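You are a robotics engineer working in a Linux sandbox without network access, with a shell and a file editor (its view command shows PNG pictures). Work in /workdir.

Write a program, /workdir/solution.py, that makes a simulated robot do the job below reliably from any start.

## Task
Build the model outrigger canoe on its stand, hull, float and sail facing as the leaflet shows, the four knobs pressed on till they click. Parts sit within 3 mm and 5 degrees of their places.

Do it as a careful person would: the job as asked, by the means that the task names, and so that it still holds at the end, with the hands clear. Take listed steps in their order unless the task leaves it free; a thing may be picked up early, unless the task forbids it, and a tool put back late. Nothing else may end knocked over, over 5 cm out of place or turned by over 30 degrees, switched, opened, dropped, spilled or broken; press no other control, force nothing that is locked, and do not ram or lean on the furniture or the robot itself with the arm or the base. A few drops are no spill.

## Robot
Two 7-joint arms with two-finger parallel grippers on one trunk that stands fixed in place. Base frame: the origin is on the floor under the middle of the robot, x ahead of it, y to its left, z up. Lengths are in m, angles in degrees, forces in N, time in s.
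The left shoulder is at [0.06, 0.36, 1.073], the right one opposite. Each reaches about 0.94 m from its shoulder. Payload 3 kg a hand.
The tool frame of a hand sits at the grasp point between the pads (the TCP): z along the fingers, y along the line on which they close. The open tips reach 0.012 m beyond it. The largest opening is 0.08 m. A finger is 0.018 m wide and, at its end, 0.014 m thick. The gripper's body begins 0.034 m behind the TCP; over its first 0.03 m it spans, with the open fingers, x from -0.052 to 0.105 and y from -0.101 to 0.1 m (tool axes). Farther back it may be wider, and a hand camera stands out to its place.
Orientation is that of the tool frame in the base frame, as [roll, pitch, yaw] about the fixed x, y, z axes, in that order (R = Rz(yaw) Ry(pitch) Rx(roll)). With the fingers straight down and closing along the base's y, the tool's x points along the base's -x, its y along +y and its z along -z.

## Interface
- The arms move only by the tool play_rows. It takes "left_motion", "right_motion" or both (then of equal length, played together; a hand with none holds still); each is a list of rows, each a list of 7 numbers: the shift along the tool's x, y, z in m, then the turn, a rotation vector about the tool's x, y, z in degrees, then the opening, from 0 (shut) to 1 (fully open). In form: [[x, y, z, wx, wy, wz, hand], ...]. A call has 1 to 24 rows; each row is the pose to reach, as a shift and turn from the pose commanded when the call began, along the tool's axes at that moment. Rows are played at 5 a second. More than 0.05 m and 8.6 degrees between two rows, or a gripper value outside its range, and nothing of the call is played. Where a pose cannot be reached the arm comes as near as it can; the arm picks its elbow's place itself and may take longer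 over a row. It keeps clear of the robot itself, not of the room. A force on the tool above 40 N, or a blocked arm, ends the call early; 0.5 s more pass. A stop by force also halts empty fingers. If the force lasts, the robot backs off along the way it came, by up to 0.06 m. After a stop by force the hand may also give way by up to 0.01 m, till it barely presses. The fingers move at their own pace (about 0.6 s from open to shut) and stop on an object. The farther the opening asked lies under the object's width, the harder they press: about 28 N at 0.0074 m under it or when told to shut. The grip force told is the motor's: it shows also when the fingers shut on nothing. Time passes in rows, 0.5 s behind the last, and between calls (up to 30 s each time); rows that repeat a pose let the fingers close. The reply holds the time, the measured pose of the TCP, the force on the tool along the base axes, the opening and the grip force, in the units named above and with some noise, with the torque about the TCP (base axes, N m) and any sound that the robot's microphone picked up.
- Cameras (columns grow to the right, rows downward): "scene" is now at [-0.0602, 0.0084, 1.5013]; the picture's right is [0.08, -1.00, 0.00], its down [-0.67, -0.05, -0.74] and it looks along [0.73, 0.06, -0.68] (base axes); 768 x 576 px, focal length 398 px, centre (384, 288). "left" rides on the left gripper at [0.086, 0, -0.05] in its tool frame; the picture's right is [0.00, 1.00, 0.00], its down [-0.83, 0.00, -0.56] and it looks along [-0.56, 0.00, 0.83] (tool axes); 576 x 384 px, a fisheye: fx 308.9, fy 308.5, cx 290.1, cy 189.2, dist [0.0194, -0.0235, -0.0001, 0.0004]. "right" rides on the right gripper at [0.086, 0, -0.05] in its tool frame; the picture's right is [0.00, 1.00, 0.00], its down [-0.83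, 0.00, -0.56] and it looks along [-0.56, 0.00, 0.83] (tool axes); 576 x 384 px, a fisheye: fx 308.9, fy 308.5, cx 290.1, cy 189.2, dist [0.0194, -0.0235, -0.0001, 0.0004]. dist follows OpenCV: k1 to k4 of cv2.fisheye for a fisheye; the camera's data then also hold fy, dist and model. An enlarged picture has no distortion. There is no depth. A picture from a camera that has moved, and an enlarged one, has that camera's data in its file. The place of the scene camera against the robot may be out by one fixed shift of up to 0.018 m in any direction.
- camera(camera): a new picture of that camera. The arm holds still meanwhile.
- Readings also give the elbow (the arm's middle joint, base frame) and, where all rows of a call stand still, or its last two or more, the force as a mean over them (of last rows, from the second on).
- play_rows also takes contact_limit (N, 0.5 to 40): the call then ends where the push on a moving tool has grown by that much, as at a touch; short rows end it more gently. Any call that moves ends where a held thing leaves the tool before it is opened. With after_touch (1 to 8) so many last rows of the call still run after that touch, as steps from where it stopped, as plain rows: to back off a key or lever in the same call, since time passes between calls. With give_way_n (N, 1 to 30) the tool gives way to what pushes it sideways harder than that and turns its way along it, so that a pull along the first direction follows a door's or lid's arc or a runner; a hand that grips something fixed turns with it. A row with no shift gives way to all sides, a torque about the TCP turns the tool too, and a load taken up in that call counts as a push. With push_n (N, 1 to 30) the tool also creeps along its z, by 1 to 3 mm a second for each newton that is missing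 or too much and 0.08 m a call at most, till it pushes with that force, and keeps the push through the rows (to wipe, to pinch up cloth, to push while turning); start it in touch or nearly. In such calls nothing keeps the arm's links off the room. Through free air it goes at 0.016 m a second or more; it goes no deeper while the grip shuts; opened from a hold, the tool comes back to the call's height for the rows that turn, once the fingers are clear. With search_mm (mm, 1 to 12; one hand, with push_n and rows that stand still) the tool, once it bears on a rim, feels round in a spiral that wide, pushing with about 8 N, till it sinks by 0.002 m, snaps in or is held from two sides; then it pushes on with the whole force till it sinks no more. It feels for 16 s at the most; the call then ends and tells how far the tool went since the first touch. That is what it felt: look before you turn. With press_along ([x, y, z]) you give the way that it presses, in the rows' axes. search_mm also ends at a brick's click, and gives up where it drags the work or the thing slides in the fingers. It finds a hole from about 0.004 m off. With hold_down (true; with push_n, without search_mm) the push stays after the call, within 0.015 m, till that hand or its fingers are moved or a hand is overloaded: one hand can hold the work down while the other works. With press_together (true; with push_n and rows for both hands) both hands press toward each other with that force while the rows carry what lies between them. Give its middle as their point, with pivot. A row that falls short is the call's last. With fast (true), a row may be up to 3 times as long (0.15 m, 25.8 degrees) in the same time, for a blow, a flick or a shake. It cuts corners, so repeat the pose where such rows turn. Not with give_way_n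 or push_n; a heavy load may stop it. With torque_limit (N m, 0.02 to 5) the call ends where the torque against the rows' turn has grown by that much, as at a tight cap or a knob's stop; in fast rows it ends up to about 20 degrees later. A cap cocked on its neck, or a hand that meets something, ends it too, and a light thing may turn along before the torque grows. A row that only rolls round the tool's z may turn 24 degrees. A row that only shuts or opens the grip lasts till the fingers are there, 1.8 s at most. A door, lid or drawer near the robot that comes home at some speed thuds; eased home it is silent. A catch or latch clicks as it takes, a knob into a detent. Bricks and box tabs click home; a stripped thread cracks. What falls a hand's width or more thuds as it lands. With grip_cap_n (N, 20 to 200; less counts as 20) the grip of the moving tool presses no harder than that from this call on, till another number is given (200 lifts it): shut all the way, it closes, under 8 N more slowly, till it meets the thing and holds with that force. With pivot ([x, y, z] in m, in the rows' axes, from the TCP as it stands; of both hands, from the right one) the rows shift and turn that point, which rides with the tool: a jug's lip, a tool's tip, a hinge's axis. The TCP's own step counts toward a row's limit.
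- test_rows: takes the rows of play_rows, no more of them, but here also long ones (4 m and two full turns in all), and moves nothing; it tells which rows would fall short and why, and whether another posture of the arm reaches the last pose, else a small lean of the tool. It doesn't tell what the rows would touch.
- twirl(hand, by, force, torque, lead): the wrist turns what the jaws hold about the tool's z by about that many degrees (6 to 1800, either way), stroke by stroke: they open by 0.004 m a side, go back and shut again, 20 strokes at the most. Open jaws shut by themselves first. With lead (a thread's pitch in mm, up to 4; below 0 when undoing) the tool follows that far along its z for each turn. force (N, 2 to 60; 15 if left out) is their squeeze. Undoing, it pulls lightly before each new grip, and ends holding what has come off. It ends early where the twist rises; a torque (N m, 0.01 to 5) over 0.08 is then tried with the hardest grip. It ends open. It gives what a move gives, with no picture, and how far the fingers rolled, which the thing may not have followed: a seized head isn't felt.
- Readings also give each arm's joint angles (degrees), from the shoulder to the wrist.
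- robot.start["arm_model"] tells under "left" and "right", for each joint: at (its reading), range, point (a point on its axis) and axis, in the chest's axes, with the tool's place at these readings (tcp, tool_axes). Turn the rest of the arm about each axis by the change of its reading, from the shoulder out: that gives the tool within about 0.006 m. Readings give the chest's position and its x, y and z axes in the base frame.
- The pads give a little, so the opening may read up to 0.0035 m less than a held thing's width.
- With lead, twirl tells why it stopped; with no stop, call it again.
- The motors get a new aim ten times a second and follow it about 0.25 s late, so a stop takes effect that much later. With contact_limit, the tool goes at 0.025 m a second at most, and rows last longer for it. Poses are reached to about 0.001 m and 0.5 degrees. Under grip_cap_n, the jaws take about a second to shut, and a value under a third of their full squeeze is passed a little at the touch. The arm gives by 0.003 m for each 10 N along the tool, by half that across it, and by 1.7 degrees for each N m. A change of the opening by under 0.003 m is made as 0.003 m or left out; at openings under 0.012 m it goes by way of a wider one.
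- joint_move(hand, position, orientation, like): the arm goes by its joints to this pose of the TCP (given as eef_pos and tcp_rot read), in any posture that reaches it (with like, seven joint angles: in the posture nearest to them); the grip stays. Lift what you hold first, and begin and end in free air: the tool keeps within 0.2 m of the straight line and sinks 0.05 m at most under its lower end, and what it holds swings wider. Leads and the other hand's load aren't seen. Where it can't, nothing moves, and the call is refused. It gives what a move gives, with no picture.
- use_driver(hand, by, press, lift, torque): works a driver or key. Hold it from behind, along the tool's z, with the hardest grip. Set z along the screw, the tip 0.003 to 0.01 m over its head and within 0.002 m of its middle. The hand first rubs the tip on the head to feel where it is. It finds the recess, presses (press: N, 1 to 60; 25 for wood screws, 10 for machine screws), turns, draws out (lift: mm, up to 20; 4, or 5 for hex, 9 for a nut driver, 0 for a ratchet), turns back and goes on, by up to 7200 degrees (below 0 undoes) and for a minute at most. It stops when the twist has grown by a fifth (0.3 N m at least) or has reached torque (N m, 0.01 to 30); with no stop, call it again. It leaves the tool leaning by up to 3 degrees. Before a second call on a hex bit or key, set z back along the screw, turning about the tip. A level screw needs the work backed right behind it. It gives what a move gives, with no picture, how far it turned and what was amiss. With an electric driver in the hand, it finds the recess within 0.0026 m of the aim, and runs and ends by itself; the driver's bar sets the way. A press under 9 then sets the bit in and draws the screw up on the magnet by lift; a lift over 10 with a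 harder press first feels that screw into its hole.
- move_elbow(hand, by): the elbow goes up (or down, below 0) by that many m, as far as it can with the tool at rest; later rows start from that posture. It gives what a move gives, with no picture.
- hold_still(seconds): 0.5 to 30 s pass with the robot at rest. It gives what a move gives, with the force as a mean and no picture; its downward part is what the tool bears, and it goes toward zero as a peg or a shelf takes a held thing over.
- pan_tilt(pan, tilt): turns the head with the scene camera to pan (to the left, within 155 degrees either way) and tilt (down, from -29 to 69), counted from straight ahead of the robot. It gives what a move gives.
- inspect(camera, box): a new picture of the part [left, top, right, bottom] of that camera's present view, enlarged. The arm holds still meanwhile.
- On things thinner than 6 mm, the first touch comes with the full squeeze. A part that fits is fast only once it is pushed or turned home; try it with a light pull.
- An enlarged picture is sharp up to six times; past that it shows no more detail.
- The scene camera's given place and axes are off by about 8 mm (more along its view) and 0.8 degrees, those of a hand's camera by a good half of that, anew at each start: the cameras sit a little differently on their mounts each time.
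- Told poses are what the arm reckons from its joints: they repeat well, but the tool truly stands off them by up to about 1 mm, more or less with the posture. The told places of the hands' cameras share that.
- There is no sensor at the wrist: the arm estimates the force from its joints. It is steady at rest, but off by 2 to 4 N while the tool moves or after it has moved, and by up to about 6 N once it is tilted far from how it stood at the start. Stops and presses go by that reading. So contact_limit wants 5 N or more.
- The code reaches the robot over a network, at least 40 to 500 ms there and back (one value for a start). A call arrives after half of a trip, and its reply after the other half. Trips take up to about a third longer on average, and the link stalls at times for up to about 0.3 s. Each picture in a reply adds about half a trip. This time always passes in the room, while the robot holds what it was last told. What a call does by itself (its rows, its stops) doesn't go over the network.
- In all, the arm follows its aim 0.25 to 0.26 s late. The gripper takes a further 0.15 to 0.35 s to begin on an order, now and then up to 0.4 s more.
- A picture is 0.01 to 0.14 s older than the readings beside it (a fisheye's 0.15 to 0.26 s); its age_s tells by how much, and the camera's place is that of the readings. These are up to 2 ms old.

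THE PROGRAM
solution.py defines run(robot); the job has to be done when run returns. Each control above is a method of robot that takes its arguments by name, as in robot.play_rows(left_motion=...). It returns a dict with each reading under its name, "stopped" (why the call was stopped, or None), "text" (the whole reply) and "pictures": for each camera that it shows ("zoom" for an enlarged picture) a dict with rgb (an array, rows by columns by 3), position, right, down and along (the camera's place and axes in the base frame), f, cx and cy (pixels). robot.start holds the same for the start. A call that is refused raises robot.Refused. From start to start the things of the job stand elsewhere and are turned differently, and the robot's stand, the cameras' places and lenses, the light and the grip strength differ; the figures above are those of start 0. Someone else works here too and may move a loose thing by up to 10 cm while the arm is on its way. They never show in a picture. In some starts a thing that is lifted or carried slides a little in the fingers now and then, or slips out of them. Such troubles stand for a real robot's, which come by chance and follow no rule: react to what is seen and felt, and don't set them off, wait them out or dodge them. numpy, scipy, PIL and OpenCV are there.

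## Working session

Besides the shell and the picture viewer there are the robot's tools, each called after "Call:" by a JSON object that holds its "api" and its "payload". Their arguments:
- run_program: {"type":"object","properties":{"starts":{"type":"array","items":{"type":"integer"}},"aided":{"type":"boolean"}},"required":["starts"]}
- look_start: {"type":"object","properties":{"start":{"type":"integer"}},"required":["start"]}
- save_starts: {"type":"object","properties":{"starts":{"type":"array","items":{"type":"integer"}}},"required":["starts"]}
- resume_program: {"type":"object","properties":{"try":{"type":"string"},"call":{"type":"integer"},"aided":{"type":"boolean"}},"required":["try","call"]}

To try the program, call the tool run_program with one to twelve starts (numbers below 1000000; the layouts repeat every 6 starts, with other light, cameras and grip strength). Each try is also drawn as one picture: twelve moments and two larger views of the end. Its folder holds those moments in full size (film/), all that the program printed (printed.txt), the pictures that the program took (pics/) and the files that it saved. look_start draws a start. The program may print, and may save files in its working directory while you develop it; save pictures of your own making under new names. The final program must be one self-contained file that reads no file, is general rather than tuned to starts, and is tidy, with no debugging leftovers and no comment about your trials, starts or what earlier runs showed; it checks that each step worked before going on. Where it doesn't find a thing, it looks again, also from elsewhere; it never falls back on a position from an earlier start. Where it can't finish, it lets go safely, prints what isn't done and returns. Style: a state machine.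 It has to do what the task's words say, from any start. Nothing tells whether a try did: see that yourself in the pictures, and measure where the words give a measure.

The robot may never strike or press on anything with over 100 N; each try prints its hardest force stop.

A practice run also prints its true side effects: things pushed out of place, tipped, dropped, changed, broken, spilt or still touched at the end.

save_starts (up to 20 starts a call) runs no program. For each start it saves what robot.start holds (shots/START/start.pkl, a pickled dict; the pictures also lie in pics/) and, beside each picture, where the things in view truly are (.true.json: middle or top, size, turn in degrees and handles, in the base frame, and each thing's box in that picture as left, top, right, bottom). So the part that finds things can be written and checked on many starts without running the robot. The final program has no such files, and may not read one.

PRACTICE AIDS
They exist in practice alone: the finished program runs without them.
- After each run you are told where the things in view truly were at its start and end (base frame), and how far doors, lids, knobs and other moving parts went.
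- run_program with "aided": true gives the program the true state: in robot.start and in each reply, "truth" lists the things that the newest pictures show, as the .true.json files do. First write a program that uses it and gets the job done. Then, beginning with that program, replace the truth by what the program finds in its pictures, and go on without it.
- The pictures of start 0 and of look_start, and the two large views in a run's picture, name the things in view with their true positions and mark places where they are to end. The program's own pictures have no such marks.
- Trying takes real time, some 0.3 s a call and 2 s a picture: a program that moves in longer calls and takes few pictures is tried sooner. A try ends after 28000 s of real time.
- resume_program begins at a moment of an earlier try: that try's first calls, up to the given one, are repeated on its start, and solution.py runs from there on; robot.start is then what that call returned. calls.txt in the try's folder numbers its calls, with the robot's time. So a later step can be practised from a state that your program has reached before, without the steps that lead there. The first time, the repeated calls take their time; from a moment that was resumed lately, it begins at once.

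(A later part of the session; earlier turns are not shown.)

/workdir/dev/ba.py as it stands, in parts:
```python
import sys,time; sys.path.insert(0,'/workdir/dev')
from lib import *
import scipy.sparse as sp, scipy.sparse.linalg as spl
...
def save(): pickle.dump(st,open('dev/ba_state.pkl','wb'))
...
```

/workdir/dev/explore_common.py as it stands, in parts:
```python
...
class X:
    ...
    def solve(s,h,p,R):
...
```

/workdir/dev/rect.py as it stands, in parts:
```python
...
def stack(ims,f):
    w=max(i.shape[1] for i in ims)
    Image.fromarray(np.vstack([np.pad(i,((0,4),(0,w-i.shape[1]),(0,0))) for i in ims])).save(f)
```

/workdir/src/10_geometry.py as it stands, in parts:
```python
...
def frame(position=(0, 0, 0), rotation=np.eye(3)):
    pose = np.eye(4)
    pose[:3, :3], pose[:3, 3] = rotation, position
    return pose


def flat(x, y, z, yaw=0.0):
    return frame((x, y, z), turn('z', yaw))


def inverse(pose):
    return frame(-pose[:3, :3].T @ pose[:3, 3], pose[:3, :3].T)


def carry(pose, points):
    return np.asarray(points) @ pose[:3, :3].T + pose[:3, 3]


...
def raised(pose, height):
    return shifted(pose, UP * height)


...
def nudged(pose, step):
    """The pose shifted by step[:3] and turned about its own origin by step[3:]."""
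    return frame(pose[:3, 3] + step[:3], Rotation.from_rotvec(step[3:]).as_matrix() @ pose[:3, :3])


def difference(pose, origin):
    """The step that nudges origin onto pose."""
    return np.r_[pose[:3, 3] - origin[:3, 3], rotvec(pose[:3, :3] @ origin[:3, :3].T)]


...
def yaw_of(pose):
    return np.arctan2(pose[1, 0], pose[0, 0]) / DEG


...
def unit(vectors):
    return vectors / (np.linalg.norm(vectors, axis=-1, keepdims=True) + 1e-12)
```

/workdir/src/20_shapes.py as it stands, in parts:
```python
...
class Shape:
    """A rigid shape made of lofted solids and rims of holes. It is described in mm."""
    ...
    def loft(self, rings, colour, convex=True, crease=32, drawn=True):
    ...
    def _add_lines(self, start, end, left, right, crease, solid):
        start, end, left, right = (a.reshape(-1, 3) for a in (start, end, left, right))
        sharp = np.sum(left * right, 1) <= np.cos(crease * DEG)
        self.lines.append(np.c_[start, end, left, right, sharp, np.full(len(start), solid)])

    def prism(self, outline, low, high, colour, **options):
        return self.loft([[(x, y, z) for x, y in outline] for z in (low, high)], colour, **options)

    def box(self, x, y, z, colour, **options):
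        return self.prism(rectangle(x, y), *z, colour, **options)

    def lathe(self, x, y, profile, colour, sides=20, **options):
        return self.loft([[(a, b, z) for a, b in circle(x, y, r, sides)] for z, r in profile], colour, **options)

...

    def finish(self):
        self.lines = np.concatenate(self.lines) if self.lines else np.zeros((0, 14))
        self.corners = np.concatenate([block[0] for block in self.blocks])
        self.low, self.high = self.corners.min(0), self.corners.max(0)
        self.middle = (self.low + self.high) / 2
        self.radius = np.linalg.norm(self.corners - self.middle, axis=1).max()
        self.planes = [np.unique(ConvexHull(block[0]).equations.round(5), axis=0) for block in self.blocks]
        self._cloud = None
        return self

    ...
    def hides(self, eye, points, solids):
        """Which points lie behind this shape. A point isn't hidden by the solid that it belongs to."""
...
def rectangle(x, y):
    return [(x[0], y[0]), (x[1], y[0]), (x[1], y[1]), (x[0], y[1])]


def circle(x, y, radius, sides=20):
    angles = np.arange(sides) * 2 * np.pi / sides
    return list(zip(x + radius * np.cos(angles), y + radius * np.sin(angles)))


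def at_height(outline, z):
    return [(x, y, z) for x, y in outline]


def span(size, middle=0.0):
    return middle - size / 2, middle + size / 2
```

View /workdir/pics/m.png

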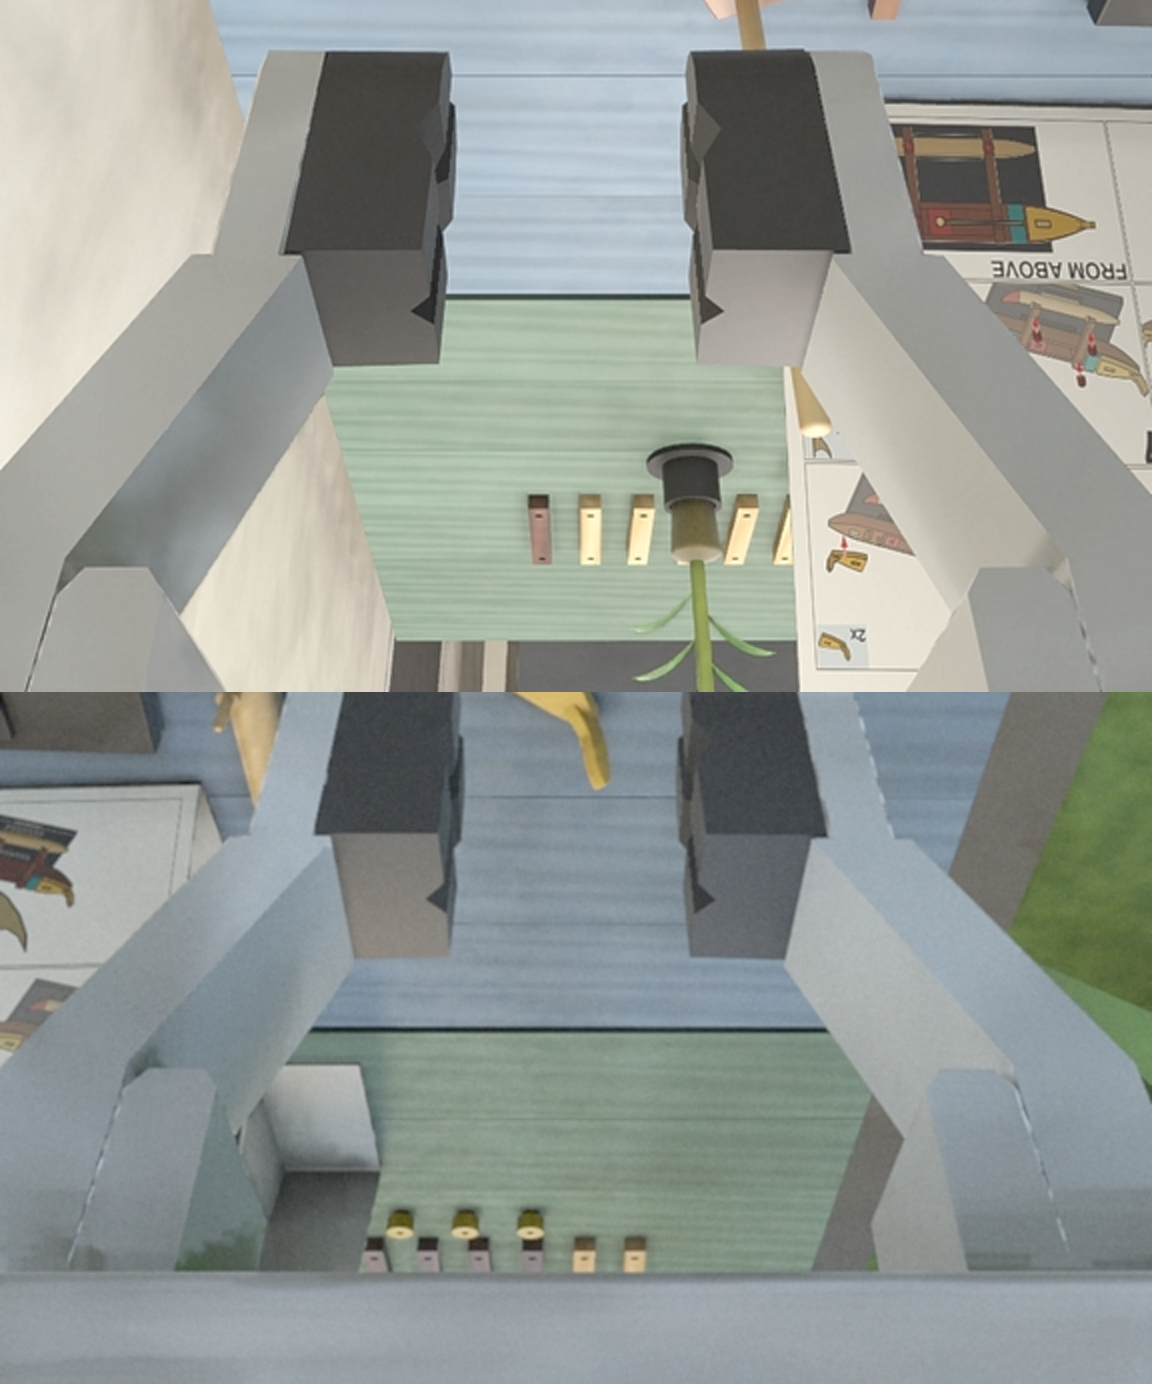

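```bash
cd /workdir && cp src/40_fit.py dev/old_fit.py && cp src/20_shapes.py dev/old_shapes.py && sed -i "s#'/workdir/src/20_shapes.py','/workdir/src/40_fit.py'#'/workdir/dev/old_shapes.py','/workdir/dev/old_fit.py'#" dev/lib.py && cp dev/lib.py dev/oldlib.py && sed -i 's/from lib import/from oldlib import/' dev/ba.py
cat > src/40_fit.py <<'E'
# ----------------------------------------------------- fitting shapes to edges

DIRECTIONS = 12


class View:
    """An undistorted picture and the pose of its camera (x right, y down, z along)."""

    def __init__(self, picture, pose, covers=()):
        self.rgb, self.f, self.pose, self.covers = picture['rgb'], picture['f'], pose, list(covers)
        self.centre = np.array([picture['cx'], picture['cy']]) - 0.5
        self.size = np.array(self.rgb.shape[1::-1])
        soft = np.sqrt(cv2.GaussianBlur(self.rgb.astype(np.float32), (0, 0), 0.9) + 4)
        self.features = soft @ np.array([[0.5, 1.2, 0.6], [0.5, -1.2, 0.6], [0.5, 0, -1.2]], np.float32)
        self._gradients = [cv2.Sobel(self.features, cv2.CV_32F, *axis) / 8 for axis in ((1, 0), (0, 1))]
        self.grain = 0.03 + 3 * np.median(np.linalg.norm(self._gradients[0][::4, ::4], axis=2))
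        self._edges = {}

    def project(self, points):
        local = (points - self.pose[:3, 3]) @ self.pose[:3, :3]
        return self.centre + self.f * local[..., :2] / np.maximum(local[..., 2:], 1e-3)

    def scale(self, point):
        """Pixels per metre at this point."""
        return self.f / max((point - self.pose[:3, 3]) @ self.pose[:3, 2], 0.03)

    def onto_height(self, pixels, z):
        local = (np.atleast_2d(pixels) - self.centre) / self.f
        rays = np.c_[local, np.ones(len(local))] @ self.pose[:3, :3].T
        return self.pose[:3, 3] + rays * (z - self.pose[2, 3]) / np.minimum(rays[:, 2:], -1e-3)

    def inside(self, pixels, margin=3):
        return np.all((pixels > margin) & (pixels < self.size - 1 - margin), -1)

    def at(self, pixels):
        """Row and column of the nearest pixels."""
        whole = np.clip(np.rint(pixels), 0, self.size - 1).astype(np.intp)
        return whole[..., 1], whole[..., 0]

    def hidden(self, points, scene, owner=None, solids=None):
        """Which points lie behind one of the (shape, pose) pairs; solids belong to the pair owner."""
        eye, none = self.pose[:3, 3], np.full(len(points), -1)
        hidden = np.zeros(len(points), bool)
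        rays = unit(points - eye)
        for pair in scene + self.covers:
            shape, back = pair[0], inverse(pair[1])
            off_ray = np.linalg.norm(np.cross(rays, carry(pair[1], shape.middle) - eye), axis=1)
            index = np.flatnonzero((off_ray < shape.radius) & ~hidden)
            if len(index):
                own = solids if pair is owner else none
                hidden[index] = shape.hides(carry(back, eye), carry(back, points[index]), own[index])
        return hidden

    def silhouette(self, scene):
        mask = np.zeros(self.rgb.shape[:2], np.uint8)
        for shape, pose in scene:
            for corners, _, _ in shape.blocks:
                pixels = np.clip(self.project(carry(pose, corners)), -1e4, 1e4)
                cv2.fillConvexPoly(mask, cv2.convexHull(np.rint(pixels).astype(np.int32)), 1)
        return mask

    def edges(self, blur):
        """Per direction across an edge: how near each pixel is to such an edge (0 to 1)."""
        if 0 not in self._edges:
            gx, gy = self._gradients
            xx, xy, yy = (np.einsum('ijk,ijk->ij', a, b) for a, b in ((gx, gx), (gx, gy), (gy, gy)))
            power, across = xx + yy, np.arctan2(2 * xy, xx - yy) / 2
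            grid = np.indices(power.shape, np.float32)[::-1].transpose(1, 2, 0)
            step = np.dstack([np.cos(across), np.sin(across)])
            sides = [cv2.remap(power, grid + side * step, None, cv2.INTER_LINEAR) for side in (-1, 1)]
            clear = (power >= np.maximum(*sides)) * power / (power + np.float32(2 * self.grain) ** 2)
            self._edges[0] = [clear * np.cos(across - np.float32(i * np.pi / DIRECTIONS)) ** 16
                              for i in range(DIRECTIONS)]
        if blur not in self._edges:
            self._edges[blur] = np.stack([np.tanh(cv2.GaussianBlur(layer, (0, 0), blur) * np.float32(3 * blur))
                                          for layer in self._edges[0]])
        return self._edges[blur]


class Outline:
    """Points on those edges of one shape that a view shows."""

    def __init__(self, view, shape, pose, scene, spacing=5):
        self.view, self.pose = view, pose
        lines = shape.lines
        eye = carry(inverse(pose), view.pose[:3, 3])
        toward = unit(eye - (lines[:, 0:3] + lines[:, 3:6]) / 2)
        left, right = (np.sum(lines[:, i:i + 3] * toward, 1) for i in (6, 9))
        shown = (left * right < 0) | ((lines[:, 12] > 0) & (np.maximum(left, right) > 0.1))
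        ends = view.project(carry(pose, lines[:, :6].reshape(-1, 2, 3)))
        length = np.linalg.norm(ends[:, 1] - ends[:, 0], axis=1)
        counts = np.where(shown & (length > 0.7) & (length < 6000), np.maximum(1, length // spacing), 0).astype(int)
        line = np.repeat(np.arange(len(lines)), counts)
        share = (np.arange(len(line)) - np.repeat(np.cumsum(counts) - counts, counts) + 0.5) / counts[line]
        local = lines[line, 0:3] + share[:, None] * (lines[line, 3:6] - lines[line, 0:3])
        points = carry(pose, local)
        keep = view.inside(view.project(points))
        own = (shape, pose)
        keep[keep] = ~view.hidden(points[keep], scene + [own], own, lines[line[keep], 13])
        self.line, self.share, self.local, self.points = line[keep], share[keep], local[keep], points[keep]
        self.weight = np.minimum(1, length / np.maximum(counts, 1) / spacing)[self.line]
        self.pixels = view.project(self.points)
        self.along = unit(ends[self.line, 1] - ends[self.line, 0])
        self.normal = self.along[:, ::-1] * [1, -1]

    def __len__(self):
        return len(self.line)

    def scores(self, pixels, blur):
        """How well each set of pixels, taken for these points, lies on edges of the right direction."""
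        angle = np.arctan2(self.normal[:, 1], self.normal[:, 0])
        direction = np.rint(angle / np.pi * DIRECTIONS).astype(int) % DIRECTIONS
        return self.view.edges(blur)[(direction, *self.view.at(pixels))] @ self.weight / (self.weight.sum() + 1e-9)

    def peaks(self, reach):
        """Per point and step across its edge: the offset of a contrast peak there, and how clear it is."""
        steps = np.arange(-reach - 2, reach + 2.25, 0.5)
        across = self.pixels[:, None] + steps[None, :, None] * self.normal[:, None]
        profile = 0
        for slide in (-2, 0, 2):
            grid = (across + slide * (self.along * self.weight[:, None])[:, None]).astype(np.float32)
            profile = profile + cv2.remap(self.view.features, grid, None, cv2.INTER_LINEAR,
                                          borderMode=cv2.BORDER_REPLICATE)
        contrast = np.linalg.norm(profile[:, 4:] - profile[:, :-4], axis=2) / 6
        before, here, after = contrast[:, :-2], contrast[:, 1:-1], contrast[:, 2:]
        peak = (here > before) & (here >= after)
        fine = 0.25 * (after - before) / np.maximum(2 * here - before - after, 1e-6)
        return steps[3:-3] + np.clip(fine, -0.25, 0.25), peak * here ** 2 / (here ** 2 + self.view.grain ** 2)

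    def slopes(self):
        """How a nudge of the pose moves each point across its edge, in pixels."""
        view = self.view
        local = (self.points - view.pose[:3, 3]) @ view.pose[:3, :3]
        depth = local[:, 2:]
        by_shift = np.c_[self.normal, -np.sum(self.normal * local[:, :2], 1, keepdims=True) / depth]
        by_shift = (view.f * by_shift / depth) @ view.pose[:3, :3].T
        return np.c_[by_shift, np.cross(self.points - self.pose[:3, 3], by_shift)]


@dataclass
class Fit:
    pose: np.ndarray
    spread: np.ndarray
    quality: float = 0.0
    points: float = 0.0


def spread_of(mm, degrees, axes=np.eye(3), lever=np.zeros(3)):
    """Covariance of a nudge, from deviations along and about the axes; the turn's centre lies at -lever."""
    mix = np.kron(np.eye(2), axes)
    mix[:3, 3:] = np.cross(axes.T, lever).T
    return mix @ np.diag(np.r_[np.ones(3) * mm * MM, np.ones(3) * degrees * DEG] ** 2) @ mix.T


def sift(view, shape, pose, spread, scene, count=3):
    """The few most promising poses within the spread, by ever finer random trials."""
    outline = Outline(view, shape, pose, scene, 4)
    if len(outline) > 250:
        outline = Outline(view, shape, pose, scene, len(outline) / 50)
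    if len(outline) < 6:
        return [pose]
    random, root = np.random.default_rng(0), np.linalg.cholesky(spread + 1e-14 * np.eye(6))
    stride = np.percentile(np.linalg.norm(outline.slopes() @ root, axis=1), 80)
    arms, kept = outline.points - pose[:3, 3], np.zeros((1, 6))
    for share, trials in ((1.2, 4000), (0.3, 250), (0.1, 120)):
        draws = (kept[:, None] + share * random.normal(size=(len(kept), trials, 6))).reshape(-1, 6)
        draws = np.r_[kept, draws]
        steps = draws @ root.T
        turned = arms @ Rotation.from_rotvec(steps[:, 3:]).as_matrix().transpose(0, 2, 1)
        blur = float(np.clip(2 ** np.rint(np.log2(share * stride / 5 + 1e-3)), 1, 8))
        scores = outline.scores(view.project(turned + (pose[:3, 3] + steps[:, :3])[:, None]), blur)
        scores = scores - 0.002 * np.sum(draws ** 2, 1)
        moves, best = steps @ outline.slopes().T, []
        while len(best) < (8 if share > 0.1 else count) and scores.max() > -1:
            best.append(scores.argmax())
            scores[np.abs(moves - moves[best[-1]]).mean(1) < 1.5 * blur] = -1
        kept = draws[best]
    return [nudged(pose, step) for step in kept @ root.T]


def refine(sightings, pose, expected, spread, scene):
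    """Least squares on the edges that (view, shape) pairs show of one pose, which is expected within the spread."""
    known = np.linalg.inv(spread)
    fit = Fit(pose, spread)
    for widths in ((3.0, 2.5, 2.0, 1.6), (1.6, 1.3, 1.0, 1.0)):
        outlines = [Outline(view, shape, fit.pose, scene) for view, shape in sightings]
        outlines = [outline for outline in outlines if len(outline)]
        if sum(map(len, outlines)) < 6:
            return Fit(expected, spread)
        offsets, clear = (np.concatenate(part) for part in zip(*(outline.peaks(9) for outline in outlines)))
        slopes = np.concatenate([outline.slopes() for outline in outlines])
        weight = np.concatenate([outline.weight for outline in outlines])
        noise = np.concatenate([0.5 + (np.bincount(outline.line)[outline.line] + 3)
                                * (0.1 * MM * outline.view.scale(fit.pose[:3, 3])) ** 2 for outline in outlines])
        off, step = difference(fit.pose, expected), np.zeros(6)
        for width in widths:
            pull = clear * np.exp(-0.5 * ((offsets - (slopes @ step)[:, None]) / width) ** 2)
            total = pull.sum(1)
            trust = weight * total / (total + 0.15) / noise
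            information = slopes.T @ (slopes * trust[:, None]) + known
            target = np.sum(pull * offsets, 1) / (total + 1e-9)
            step = np.linalg.solve(information, slopes.T @ (trust * target) - known @ off)
        fit = Fit(nudged(fit.pose, step), np.linalg.inv(information), pull.max(1) @ weight / weight.sum(), weight.sum())
    return fit


def locate(view, shape, expected, spread, scene):
    """The best fit of a shape that is expected at a pose, within the spread."""
    fits = [refine([(view, shape)], pose, expected, spread, scene)
            for pose in sift(view, shape, expected, spread, scene)]
    return max(fits, key=lambda fit: fit.quality - 0.002 * surprise(fit.pose, expected, spread))


def surprise(pose, expected, spread):
    step = difference(pose, expected)
    return step @ np.linalg.solve(spread, step)


E
python3 - <<'E'
import re
s=open('/workdir/src/20_shapes.py').read()
s=s.replace('''    def finish(self):''','''    def wire(self, start, end):
        """A bare edge that shows from every side."""
        self._add_lines(np.array(start) * MM, np.array(end) * MM, UP, -UP, 0, -2)

    def finish(self):''')
open('/workdir/src/20_shapes.py','w').write(s)
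E
cat > dev/lib.py <<'E'
import pickle, glob, os, sys, time
from PIL import Image
def _load(*names):
    for n in names:
        exec(compile(open(n).read(),n,'exec'),globals())
def load(f): return pickle.load(open(f,'rb'))
_load(*sorted(glob.glob('/workdir/src/*.py')))
np.set_printoptions(precision=3,suppress=True,linewidth=200)
def draw(view,scene,k=1,im=None,col=(0,255,0)):
    if im is None: im=cv2.resize(view.rgb,None,fx=k,fy=k,interpolation=cv2.INTER_CUBIC)
    for pr in scene:
        o=Outline(view,pr[0],pr[1],[q for q in scene if q is not pr],spacing=4)
        for u,v in (o.pixels+0.5)*k-0.5: cv2.circle(im,(int(round(u*16)),int(round(v*16))),10,col,-1,cv2.LINE_AA,4)
    return im
def grid(ims,cols,f='/workdir/pics/m.png'):
    w=max(i.shape[1] for i in ims); h=max(i.shape[0] for i in ims)
    W=np.zeros((h*((len(ims)+cols-1)//cols),w*cols,3),np.uint8)
    for k,i in enumerate(ims): W[(k//cols)*h:(k//cols)*h+i.shape[0],(k%cols)*w:(k%cols)*w+i.shape[1]]=i
    Image.fromarray(W).save(f)
def told_pose(picture):
    axes = np.column_stack([picture['right'], picture['down'], picture['along']])
    return frame(picture['position'], Rotation.from_matrix(axes).as_matrix())
def tcp_of(p):
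    h='left' if p['name'][0]=='l' else 'right'; r=p['read']
    return frame(r[h+'_eef_pos'],Rotation.from_euler('xyz',r[h+'_tcp_rot'],degrees=True).as_matrix()), r[h+'_grip_width']
NOM=frame((0.086,0,-0.0507),Rotation.from_matrix(np.c_[[0,1,0],[-.8273,0,-.5618],[-.5618,0,.8273]]).as_matrix())
def mmdeg(d): return d*[1e3,1e3,1e3,1/DEG,1/DEG,1/DEG]
E
cat > /tmp/a.py <<'E'
import sys; sys.path.insert(0,'/workdir/dev')
from lib import *
st=load('dev/ba_state.pkl')
L=np.array([[8.8,1.5,9.3,8.8,12.5,9.3],[8.8,1,-6,8.8,8.5,-6],[-8.8,1,-6,-8.8,8,-6],[8.8,8.6,8.5,8.8,9.4,-5.5],[8.8,13,8.5,8.8,14.2,-5.5],[9,16,-7,10.5,25.5,-21.3],[-9,8.6,-7,-10,18,-21],[8.8,.6,-6,2.5,.6,-6]],float)
def fing(L,w):
    s=Shape(); s.box((0,1),(0,1),(-201,-200),'x',drawn=False)
    for e in(-1,1):
        for l in L: s.wire((l[0],e*(l[1]+w*500),l[2]),(l[3],e*(l[4]+w*500),l[5]))
    return s.finish()
ims=[]
for f,h in(('runs/008_start0/l_f25.pkl',0),('runs/008_start0/r_f25.pkl',1),('runs/008_start0/l_f100.pkl',0),('runs/008_start0/r_f100.pkl',1)):
    p=load(f); T,w=tcp_of(p); v=View(p,NOM@st['mount'][h])
    ims.append(draw(v,[(fing(L,w),np.eye(4))],1.3)[220:])
    print(w)
grid(ims,2)
E
python3 /tmp/a.py
```

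```text
0.0203
0.0195
0.0801
0.0801
```

View /workdir/pics/m.png

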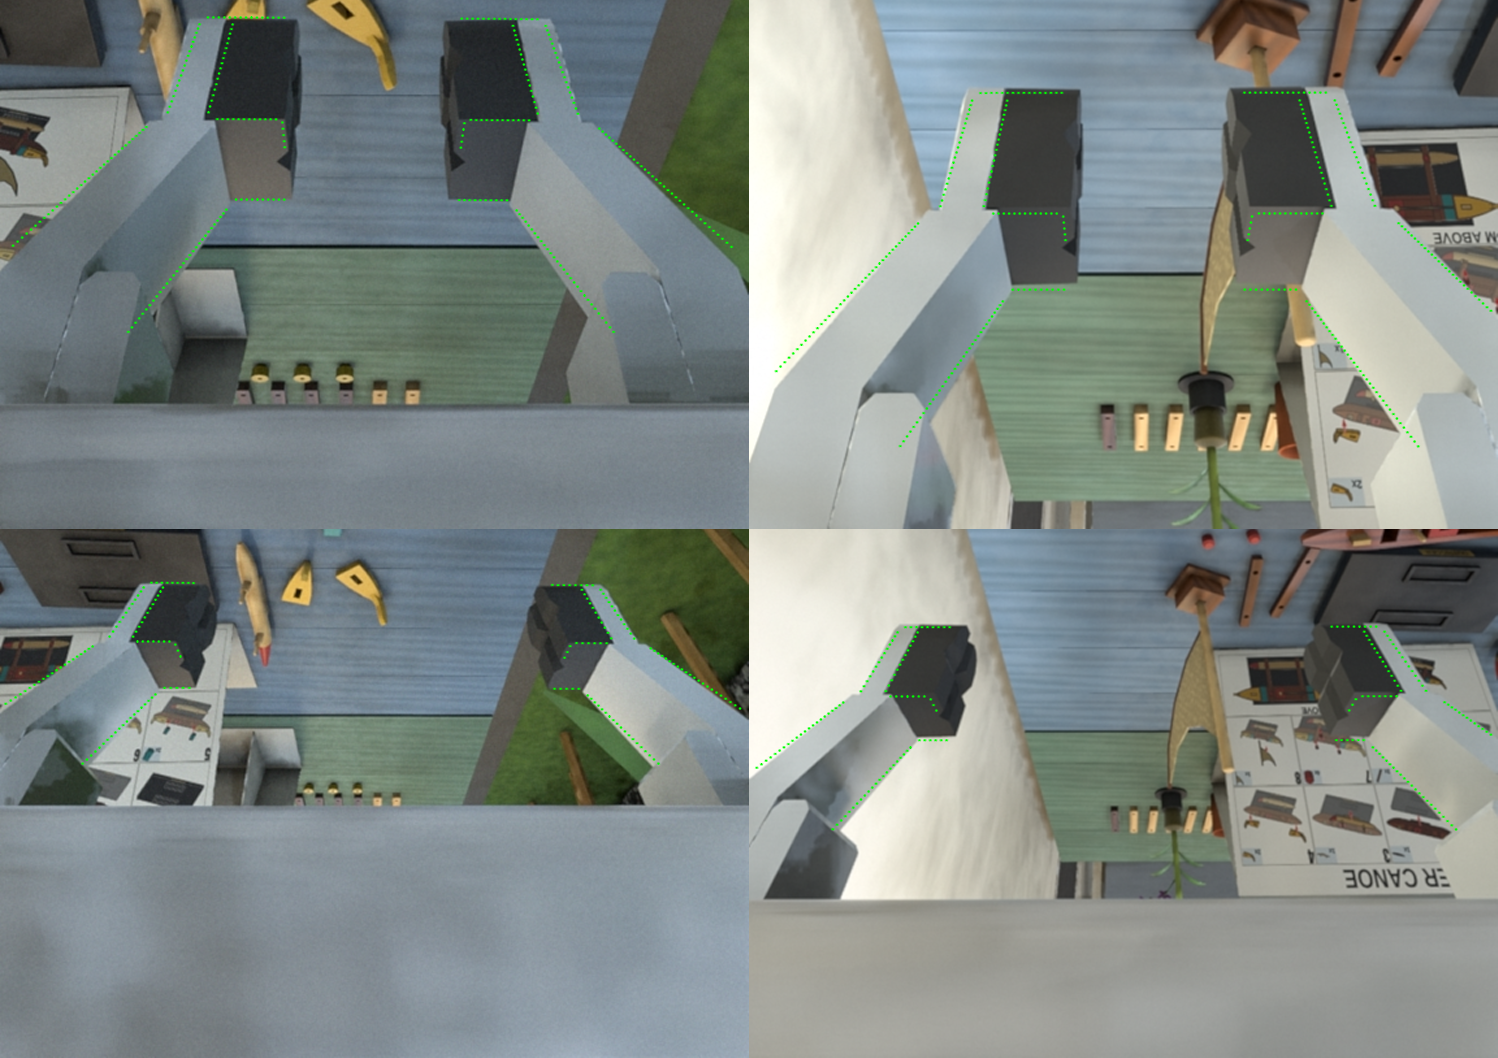

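```bash
cd /workdir && cat > src/30_parts.py <<'E'
# ------------------------------------------------- the kit and the gripper (mm)

DECK, PIN_X, PEG_X, SEAT_X, STEP_X = 46, 58, 122, 85, 24
PLATE, HULL_Y, FLOAT_Y = 16, 46, -50


def stand_shape():
    shape = Shape()
    shape.box(span(260), span(160), (0, PLATE), 'dark')
    for y, inner, outer in ((45.8, (103.2, 24.1), (112, 34.5)), (-50.2, (83, 21.7), (92, 32.7))):
        cradle = shape.box(span(outer[0]), span(outer[1], y), (PLATE, 21.8), 'dark')
        shape.rim(at_height(rectangle(span(inner[0]), span(inner[1], y)), 21.8), UP, cradle)
    return shape.finish()


def add_pin(shape, x):
    shape.lathe(x, 0, [(DECK, 3.05), (62, 3.05), (64, 1.75)], 'tan', crease=50)


def hull_shape():
    shape, deck = Shape(), 45.5
    stations = [(100, 24.2, 7), (125, 22, 9.6), (145, 17.45, 13.6), (165, 11.6, 21.9), (185, 4.2, 35.4)]
    stations = [(-x, width, bottom) for x, width, bottom in stations[::-1]] + stations
    angles = np.linspace(0, np.pi, 13)
    section = list(zip(np.sign(np.cos(angles)) * np.abs(np.cos(angles)) ** 0.62, np.abs(np.sin(angles)) ** 0.62))
    body = shape.loft([[(x, width * a, deck - (deck - bottom) * b) for a, b in section]
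                       for x, width, bottom in stations], 'brown', crease=45)
    for x in ((-94.5, -75.7), (75.7, 94.5), (-50.5, 8), (40, 50.5)):
        shape.rim(at_height(rectangle(x, span(31.8)), deck), UP, body)
    shape.rim(at_height(rectangle(span(10.8, STEP_X), span(10.8)), deck), UP, body)
    shape.box((8, 40), span(31.8), (40, deck - 0.2), 'red', drawn=False)
    shape.box(span(99.7), span(21.4), (0, PLATE), 'brown')
    for side in (-1, 1):
        shape.box(span(20, side * 122.2), span(8), (deck, 56.4), 'tan')
        add_pin(shape, side * PIN_X)
    return shape.finish()


def float_shape():
    shape = Shape()
    stations = [(-122.6, 3.5, 19), (-110, 7.4, 19), (-90, 11.3, 19), (-70, 12.1, 19), (70, 12.1, 19),
                (90, 11, 21.3), (110, 7.4, 29.3), (125.4, 3.3, 39)]
    rings = [[(x, y, z + rise) for y, rise in circle(0, 0, radius)] for x, radius, z in stations]
    shape.loft(rings, 'tan', convex=False, crease=50)
    shape.blocks[-2:] = [(corners, 'red', solid) for corners, _, solid in shape.blocks[-2:]]
    shape.box(span(79.8), span(19.4), (0, PLATE), 'tan')
    for side in (-1, 1):
        shape.lathe(side * PIN_X, 0, [(28, 6), (DECK, 6)], 'tan')
        add_pin(shape, side * PIN_X)
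    return shape.finish()


def cover_shape():
    shape = Shape()
    side = [(-48, 20.9), (-36, 20.55), (-15, 18), (10, 12.35), (34.2, 5)]
    plate = shape.prism(side + [(x, -y) for x, y in side[::-1]], 0, 11.4, 'yellow')
    shape.rim(at_height(rectangle(span(21.2, -26), span(9)), 11.4), UP, plate)
    prow = [((13.1, 11.4), (33.9, 1.9)), ((28.5, 21.5), (44.85, 20)), ((35.65, 40.8), (48.3, 39.7)),
            ((42.7, 46.1), (42.8, 46))]
    shape.loft([[(a[0], -3.9, a[1]), (b[0], -3.9, b[1]), (b[0], 3.9, b[1]), (a[0], 3.9, a[1])] for a, b in prow],
               'yellow', convex=False)
    return shape.finish()


def seat_shape():
    shape = Shape()
    shape.box(span(21.7), span(47.6), (10.3, 18.3), 'teal')
    shape.box(span(17.6), span(30.7), (0, 10.3), 'teal')
    return shape.finish()


def boom_shape():
    shape = Shape()
    bar = shape.box(span(145.1), span(13.9), (0.1, 9.7), 'brown')
    for x in (-47.9, 47.9):
        shape.rim(at_height(circle(x, 0, 3.75), 9.7), UP, bar)
        shape.rim(at_height(circle(x, 0, 3.75), 0.1), -UP, bar)
    return shape.finish()


def knob_shape():
    shape = Shape()
    body = shape.lathe(0, 0, [(0, 8), (11.7, 8), (14.85, 5.1)], 'red')
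    shape.rim(at_height(circle(0, 0, 3.2), 0), -UP, body)
    return shape.finish()


def holder_shape():
    shape = Shape()
    shape.box(span(69.6), span(69.6), (0, 6.4), 'brown')
    block = shape.box(span(50), span(50), (6.4, 32), 'brown')
    shape.rim(at_height(rectangle(span(11.1), span(11.1)), 32), UP, block)
    return shape.finish()


def sail_shape():
    shape = Shape()
    shape.box(span(10), span(10), (0, 25), 'tan')
    shape.lathe(0, 0, [(25, 6), (225, 6)], 'tan', sides=16)
    ribs = [(-6, 59, 194.5), (-35.5, 71.7, 170.7), (-53.1, 79.6, 164.8), (-65.8, 91.8, 160.5), (-94.2, 119, 172.4),
            (-118, 164, 203), (-124, 203, 205.7)]
    shape.loft([[(x, -1.5, low), (x, 1.5, low), (x, 1.5, high), (x, -1.5, high)] for x, low, high in ribs],
               'tan', convex=False)
    return shape.finish()


def leaflet_shape():
    shape = Shape()
    shape.loft([[(x, -96, 0), (x, 96, 0), (x, 0, 265)] for x in (-210, 210)], 'white')
    return shape.finish()


SHAPES = dict(stand=stand_shape(), hull=hull_shape(), float=float_shape(), cover=cover_shape(), seat=seat_shape(),
              boom=boom_shape(), knob=knob_shape(), holder=holder_shape(), sail=sail_shape(), leaflet=leaflet_shape())


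E
cat >> dev/lib.py <<'E'
import json
KIND={'canoe stand':'stand','canoe hull':'hull','outrigger float':'float','canoe sail':'sail','deck cover':'cover','canoe seat':'seat','cross boom':'boom','boom knob':'knob','mast holder':'holder','leaflet':'leaflet'}
def truth(s):
    out={}
    for f in glob.glob(f'/workdir/shots/{s}/pics/*.true.json'):
        for t in json.load(open(f))['things']:
            k=KIND.get(t['name'])
            if k and t['centre'][0]<1.12: out[(k,tuple(t['centre']))]=t
    res=[]
    for (k,c),t in out.items():
        m=SHAPES[k].middle*[1,1,0]
        p=flat(c[0],c[1],0.74,t['yaw'])@frame(-m)
        if k=='sail':
            h=[u for (kk,_),u in out.items() if kk=='holder'][0]; p=flat(*h['centre'][:2],0.7475,t['yaw'])
        res.append((k,p))
    return res
def cover_shape_(w):
    cov=Shape(); s=w*500
    for e in(-1,1):
        cov.box((-12,12),sorted((e*(s-2),e*(s+17))),(-9,12),'x'); cov.prism([(-13,e*(s+5)),(13,e*(s+5)),(13,e*(s+30)),(-13,e*(s+30))],-36,-6,'x')
    cov.box((-25,25),(-101,101),(-100,-32),'x'); return cov.finish()
E
cat > dev/fingercal.py <<'E'
import sys; sys.path.insert(0,'/workdir/dev')
from lib import *
L=np.array([[8.8,1.5,9.3,8.8,12.5,9.3],[8.8,1,-6,8.8,8.5,-6],[-8.8,1,-6,-8.8,8,-6],[8.8,8.6,8.5,8.8,9.4,-5.5],[8.8,13,8.5,8.8,14.2,-5.5],[9,16,-7,10,25,-21.3],[-9,8.6,-7,-10,15.5,-18]],float)
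def fing(L,w):
    s=Shape(); s.box((0,1),(0,1),(-201,-200),'x',drawn=False)
    for e in(-1,1):
        for l in L: s.wire((l[0],e*(l[1]+w*500),l[2]),(l[3],e*(l[4]+w*500),l[5]))
    return s.finish()
data=[]
for s in range(12):
    tr=truth(s)
    for h in 'lr':
        ps=[load(f'runs/008_start{s}/{h}_f{g}.pkl') for g in(100,25)]
        vs=[View(p,NOM) for p in ps]; ws=[tcp_of(p)[1] for p in ps]; t0=time.time()
        sp=spread_of(4,0.5,lever=-NOM[:3,3])
        f0=locate(vs[0],fing(L,ws[0]),np.eye(4),sp,[])
        f=refine([(v,fing(L,w)) for v,w in zip(vs,ws)],f0.pose,np.eye(4),sp,[])
        mount=inverse(f.pose)@NOM; t1=time.time()-t0
        # world fit: all things as one rigid shape
        W=Shape(); W.box((0,1),(0,1),(-201,-200),'x',drawn=False); ln=[]
        for k,p in tr:
            if k in('sail','leaflet'): continue
            l=SHAPES[k].lines.copy(); l[:,0:3]=carry(p,l[:,0:3]); l[:,3:6]=carry(p,l[:,3:6]); l[:,6:9]=l[:,6:9]@p[:3,:3].T; l[:,9:12]=l[:,9:12]@p[:3,:3].T
            l[:,13]+=len(W.blocks); n=len(W.blocks); W.blocks+=[(carry(p,c),col,so+n) for c,col,so in SHAPES[k].blocks]; W.lines.append(l)
        W.finish(); T=tcp_of(ps[0])[0]; v=View(ps[0],T@mount,[(cover_shape_(0.08),T)])
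        g=locate(v,W,np.eye(4),spread_of(2,0.6,lever=-v.pose[:3,3]),[])
        m2=inverse(T)@inverse(g.pose)@T@mount
        print(s,h,'%.2f %.2f %.1fs'%(f0.quality,f.quality,t1),mmdeg(difference(mount,NOM)).round(2),'world q %.2f'%g.quality,mmdeg(difference(m2,mount)).round(2),ws,flush=True)
        data.append(dict(s=s,h=h,mount=mount,m2=m2,ws=ws))
pickle.dump(data,open('dev/fingercal.pkl','wb'))
E
python3 dev/fingercal.py
```

```text
0 l 0.60 0.47 0.4s [-1.88 -0.12 -4.69 -0.05 -0.53 -0.38] world q 0.74 [ 2.45  1.03  0.48 -0.07  0.2  -0.15] [0.0801, 0.0203]
0 r 0.61 0.47 0.3s [ 0.92 -3.76  3.81 -0.02 -0.37  0.26] world q 0.80 [ 2.64 -1.62  2.21 -0.11  0.27 -0.06] [0.0801, 0.0195]
1 l 0.51 0.43 0.3s [-5.63  1.97  4.13 -0.6  -0.53  0.1 ] world q 0.74 [ 0.86 -0.19  2.07  0.01 -0.18 -0.35] [0.0801, 0.0196]
1 r 0.62 0.48 0.3s [-1.78  5.74  0.31  0.45 -0.55  0.36] world q 0.81 [ 1.5  -1.12  1.76 -0.13  0.21 -0.04] [0.0801, 0.0202]Traceback (most recent call last):
  File "/workdir/dev/fingercal.py", line 11, in <module>
    tr=truth(s)
  File "/workdir/dev/lib.py", line 41, in truth
    h=[u for (kk,_),u in out.items() if kk=='holder'][0]; p=flat(*h['centre'][:2],0.7475,t['yaw'])
      ~~~~~~~~~~~~~~~~~~~~~~~~~~~~~~~~~~~~~~~~~~~~~~~^^^
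IndexError: list index out of range
```

```bash
cd /workdir && python3 - <<'E'
s=open('dev/lib.py').read()
s=s.replace("""            h=[u for (kk,_),u in out.items() if kk=='holder'][0]; p=flat(*h['centre'][:2],0.7475,t['yaw'])""","""            h=[u for (kk,_),u in out.items() if kk=='holder']; p=flat(*h[0]['centre'][:2],0.7475,t['yaw']) if h else raised(p,0.0075)""")
open('dev/lib.py','w').write(s)
E
python3 dev/fingercal.py; python3 - <<'E'
import sys; sys.path.insert(0,'/workdir/dev')
from lib import *
for s in range(12): print(s,len(truth(s)),[ (p[:2,3].round(3).tolist(),round(yaw_of(p))) for k,p in truth(s) if k in('stand','leaflet')])
E
```

```text
0 l 0.60 0.47 0.4s [-1.88 -0.12 -4.69 -0.05 -0.53 -0.38] world q 0.74 [ 2.45  1.03  0.48 -0.07  0.2  -0.15] [0.0801, 0.0203]
0 r 0.61 0.47 0.3s [ 0.92 -3.76  3.81 -0.02 -0.37  0.26] world q 0.80 [ 2.64 -1.62  2.21 -0.11  0.27 -0.06] [0.0801, 0.0195]
1 l 0.51 0.43 0.3s [-5.63  1.97  4.13 -0.6  -0.53  0.1 ] world q 0.74 [ 0.86 -0.19  2.07  0.01 -0.18 -0.35] [0.0801, 0.0196]
1 r 0.62 0.48 0.3s [-1.78  5.74  0.31  0.45 -0.55  0.36] world q 0.81 [ 1.5  -1.12  1.76 -0.13  0.21 -0.04] [0.0801, 0.0202]
2 l 0.58 0.46 0.3s [-2.19 -0.86  5.09  0.33 -0.15 -0.02] world q 0.82 [1.76 0.18 0.91 0.08 0.2  0.02] [0.0801, 0.0203]
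2 r 0.60 0.44 0.3s [ 1.1   2.56 -0.08  0.11 -0.64  0.25] world q 0.79 [3.22 1.1  0.88 0.1  0.27 0.06] [0.0801, 0.0199]
3 l 0.61 0.48 0.3s [ 5.34  0.49  3.78 -0.26 -0.55  0.35] world q 0.80 [ 1.86  0.11  0.52 -0.01  0.3  -0.06] [0.0799, 0.02]
3 r 0.57 0.33 0.3s [-4.29 -7.02  6.57 -1.01 -0.38  0.32] world q 0.79 [ 0.23 -1.85  0.82  1.12  0.72 -0.11] [0.0799, 0.02]
4 l 0.60 0.43 0.3s [ 1.01 -0.28 -0.95  0.5  -0.29 -0.1 ] world q 0.77 [ 1.36  0.38  2.16  0.11 -0.24  0.03] [0.08, 0.0198]
4 r 0.59 0.46 0.3s [ 0.7   0.53  7.92 -0.05 -0.63 -0.03] world q 0.82 [ 1.49 -0.92  0.32 -0.05  0.47 -0.11] [0.08, 0.0198]
5 l 0.55 0.45 0.3s [-2.84 -3.33  5.38 -0.09 -0.48  0.15] world q 0.74 [ 2.05  0.84  2.13 -0.01  0.09 -0.14] [0.08, 0.0198]
5 r 0.57 0.45 0.3s [ 0.1   5.97  8.93  0.25 -0.5   0.14] world q 0.82 [-0.15 -2.56  0.03 -0.16  0.43 -0.2 ] [0.08, 0.0203]
6 l 0.60 0.47 0.3s [ 1.26 -2.64  2.25  0.29 -0.45 -0.01] world q 0.80 [ 2.09  0.39  1.72 -0.02  0.29 -0.1 ] [0.0799, 0.0205]
6 r 0.61 0.48 0.3s [-1.89  0.06  1.46  0.16 -0.58  0.26] world q 0.84 [ 1.36 -0.23  1.6  -0.03  0.25 -0.04] [0.0799, 0.0198]
7 l 0.61 0.48 0.3s [ 0.63 -2.54 -0.32 -0.12 -0.45  0.06] world q 0.76 [ 0.66  0.51  1.16  0.03  0.42 -0.33] [0.0799, 0.0197]
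7 r 0.59 0.47 0.3s [ 5.09 -1.55  0.    0.38 -0.8   0.08] world q 0.81 [ 1.65 -1.25  0.9  -0.16  0.51  0.02] [0.0799, 0.0205]
8 l 0.61 0.49 0.3s [ 1.53  0.13  5.2   0.43 -0.11 -0.15] world q 0.80 [ 2.35  0.09  1.82  0.03  0.29 -0.38] [0.08, 0.0198]
8 r 0.62 0.50 0.3s [ 1.64 -5.44  4.54  0.83 -0.75 -0.17] world q 0.85 [ 0.25 -0.79 -0.22 -0.    0.55  0.07] [0.08, 0.02]
9 l 0.59 0.46 0.4s [-0.16 -1.09  2.76  0.1  -0.29 -0.41] world q 0.77 [ 2.23 -0.43  0.71 -0.04  0.19 -0.14] [0.0801, 0.0197]
9 r 0.60 0.45 0.3s [-0.41 -0.67 10.22  0.12 -0.25  0.25] world q 0.82 [ 0.97 -0.53  2.14 -0.07  0.33 -0.18] [0.0801, 0.0202]
10 l 0.58 0.47 0.4s [ 4.37 -2.14 -3.95 -0.17 -0.47 -0.23] world q 0.75 [ 2.65 -0.09  2.19  0.07  0.22  0.03] [0.08, 0.0198]
10 r 0.61 0.50 0.4s [ 0.39  1.56 -1.48  0.34 -0.55 -0.37] world q 0.82 [ 0.88 -1.07  0.07 -0.05  0.49 -0.24] [0.08, 0.0198]
11 l 0.53 0.43 0.4s [-4.86  0.67 11.36  0.36 -0.3   0.31] world q 0.77 [ 3.65 -0.52  1.33  0.02  0.04 -0.24] [0.08, 0.0197]
11 r 0.62 0.49 0.4s [-0.56  0.71  0.76  0.25 -0.85  0.12] world q 0.80 [-0.74 -2.28  1.81 -0.16  0.4  -0.09] [0.08, 0.02]
0 16 [([0.804, 0.092], -93), ([1.037, 0.025], -88)]
1 15 [([0.829, 0.074], -77)]
2 14 [([0.812, 0.076], -86)]
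3 15 [([0.808, 0.098], -98)]
4 15 [([0.8, 0.099], -92)]
5 15 [([0.806, 0.091], -96)]
6 15 [([0.804, 0.091], -93)]
7 15 [([0.829, 0.074], -77)]
8 15 [([0.812, 0.076], -86)]
9 14 [([0.808, 0.098], -98)]
10 14 [([0.8, 0.099], -91)]
11 15 [([0.806, 0.091], -95)]
```

```bash
cd /workdir && cat > dev/fingerba.py <<'E'
import sys; sys.path.insert(0,'/workdir/dev')
from lib import *
L=np.array([[8.8,1.5,9.3,8.8,12.,9.3],[8.8,1,-6,8.8,8.5,-6],[-8.8,1,-6,-8.8,7.5,-6],[8.8,8.6,8.5,8.8,9.4,-5.5],[8.8,13,8.5,8.8,14.2,-5.5],[9,16,-7,10,25,-21.3],[-9,8.6,-7,-10,15.5,-18]],float)
L0=L.copy()
def fing(L,w):
    s=Shape(); s.box((0,1),(0,1),(-201,-200),'x',drawn=False)
    for e in(-1,1):
        for l in L: s.wire((l[0],e*(l[1]+w*500),l[2]),(l[3],e*(l[4]+w*500),l[5]))
    return s.finish()
data=load('dev/fingercal.pkl')
for d in data:
    d['views']=[View(load(f"runs/008_start{d['s']}/{d['h']}_f{g}.pkl"),NOM) for g in(100,25)]; d['pose']=NOM@inverse(d['mount']); d['prior']=NOM@inverse(d['m2']); d['dw']=np.zeros(2)
n=len(data); nl=len(L); sp=spread_of(1.2,0.15,lever=-NOM[:3,3]); K=np.linalg.inv(sp)
for it,sig in enumerate([5,5,4,4,3,3,2,2,1.5,1.5,1,1,1,1]):
    N=8*n+6*nl; H=np.zeros((N,N)); g=np.zeros(N); st=np.zeros((2*nl,4))
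    for i,d in enumerate(data):
        for j,v in enumerate(d['views']):
            o=Outline(v,fing(L,d['ws'][j]+d['dw'][j]),d['pose'],[]); off,cl=o.peaks(int(3*sig)+2)
            k=cl*np.exp(-.5*(off/sig)**2); w=k.sum(1); r=(k*off).sum(1)/(w+1e-9); w=w/(w+.15)
            J=o.slopes(); s=J[:,:3]@d['pose'][:3,:3]; e=np.where(o.line<nl,-1,1); s[:,1]*=e; li=o.line%nl
            B=np.zeros((len(o),N)); B[:,8*i:8*i+6]=J; B[:,8*i+6+j]=s[:,1]/2
            for a in range(3):
                B[np.arange(len(o)),8*n+6*li+a]=s[:,a]*(1-o.share)*MM; B[np.arange(len(o)),8*n+6*li+3+a]=s[:,a]*o.share*MM
            W=w/(1.0+.3*sig**2); H+=B.T@(B*W[:,None]); g+=B.T@(W*r)
            np.add.at(st,o.line,np.c_[w,w*r,w*r*r,np.ones(len(o))])
        H[8*i:8*i+6,8*i:8*i+6]+=K; g[8*i:8*i+6]-=K@difference(d['pose'],d['prior'])
        for j in(0,1): H[8*i+6+j,8*i+6+j]+=1/.0003**2; g[8*i+6+j]-=d['dw'][j]/.0003**2
    for l in range(nl):
        dr=unit(L0[l,3:]-L0[l,:3]); P=np.eye(3)/1.5**2+np.outer(dr,dr)*1e4
        for a in(0,3):
            ix=slice(8*n+6*l+a,8*n+6*l+a+3); H[ix,ix]+=P; g[ix]-=P@(L[l,a:a+3]-L0[l,a:a+3])
    for a,sg in((0,1),(3,1),(2,-1),(5,-1)):
        c=np.zeros(N); c[8*n+6+a]=1; c[8*n+12+a]=sg; H+=np.outer(c,c)*1e4; g-=c*1e4*(L[1,a]+sg*L[2,a])
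    dx=np.linalg.solve(H,g)
    for i,d in enumerate(data): d['pose']=nudged(d['pose'],dx[8*i:8*i+6]); d['dw']+=dx[8*i+6:8*i+8]
    L+=dx[8*n:].reshape(-1,6)
print(np.c_[st[:,0]/st[:,3],st[:,1]/st[:,0],np.sqrt(st[:,2]/st[:,0])].T.round(2)); print(L.round(2).tolist())
D=np.array([mmdeg(difference(d['m2'],inverse(d['pose'])@NOM)) for d in data]); print('world-fingers mean',D.mean(0),'sd',D.std(0),'L',D[::2].mean(0),'R',D[1::2].mean(0))
M=np.array([mmdeg(difference(inverse(d['pose'])@NOM,NOM)) for d in data]); print('mount mean',M.mean(0),'sd',M.std(0),'max',np.abs(M).max(0))
print(np.array([[d['ws'][0]*1e3,d['dw'][0]*1e3,d['ws'][1]*1e3,d['ws'][1]*1e3+d['dw'][1]*1e3] for d in data]).T.round(2))
pickle.dump(dict(L=L,mounts={(d['s'],d['h']):inverse(d['pose'])@NOM for d in data}),open('dev/fingerba.pkl','wb'))
E
python3 dev/fingerba.py
```

```text
[[ 0.85  0.84  0.85  0.86  0.84  0.85  0.84  0.85  0.85  0.85  0.85  0.83  0.85  0.84]
 [ 0.07  0.   -0.07 -0.06  0.09  0.09 -0.13 -0.03  0.01 -0.07 -0.05  0.09  0.1  -0.12]
 [ 0.46  0.35  0.33  0.26  0.45  0.35  0.4   0.47  0.33  0.35  0.31  0.47  0.36  0.33]]
[[6.22, 1.5, 12.99, 7.6, 12.0, 12.17], [8.96, 1.0, -4.11, 9.0, 8.5, -4.25], [-8.96, 1.0, -4.11, -9.0, 7.5, -4.25], [9.16, 9.51, 8.55, 9.52, 9.44, -5.5], [9.44, 14.28, 8.61, 9.63, 14.35, -5.49], [9.73, 16.67, -6.53, 11.12, 25.06, -21.18], [-8.7, 9.09, -6.72, -9.46, 15.53, -18.03]]
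world-fingers mean [ 0.694 -0.295  0.395  0.014  0.017 -0.012] sd [1.06  1.141 0.721 0.118 0.066 0.052] L [ 1.095  0.528  0.47   0.114 -0.007 -0.011] R [ 0.292 -1.118  0.32  -0.086  0.041 -0.014]
mount mean [ 0.759 -0.616  3.876  0.111 -0.214 -0.055] sd [2.725 2.853 4.159 0.338 0.218 0.269] max [ 6.337  6.3   12.48   0.955  0.626  0.573]
[[80.1  80.1  80.1  80.1  80.1  80.1  79.9  79.9  80.   80.   80.   80.   79.9  79.9  79.9  79.9  80.   80.   80.1  80.1  80.   80.   80.   80.  ]
 [-0.07 -0.05 -0.04  0.13 -0.12 -0.07  0.1   0.28  0.07  0.17  0.    0.16  0.06 -0.01  0.19  0.12 -0.06  0.11 -0.1  -0.05 -0.05 -0.05  0.04  0.15]
 [20.3  19.5  19.6  20.2  20.3  19.9  20.   20.   19.8  19.8  19.8  20.3  20.5  19.8  19.7  20.5  19.8  20.   19.7  20.2  19.8  19.8  19.7  20.  ]
 [20.31 19.52 19.49 20.21 20.41 19.91 19.93 20.04 19.72 19.84 19.6  20.35 20.37 19.86 19.51 20.38 19.7  19.91 19.66 20.2  19.97 19.68 19.66 19.96]]
```

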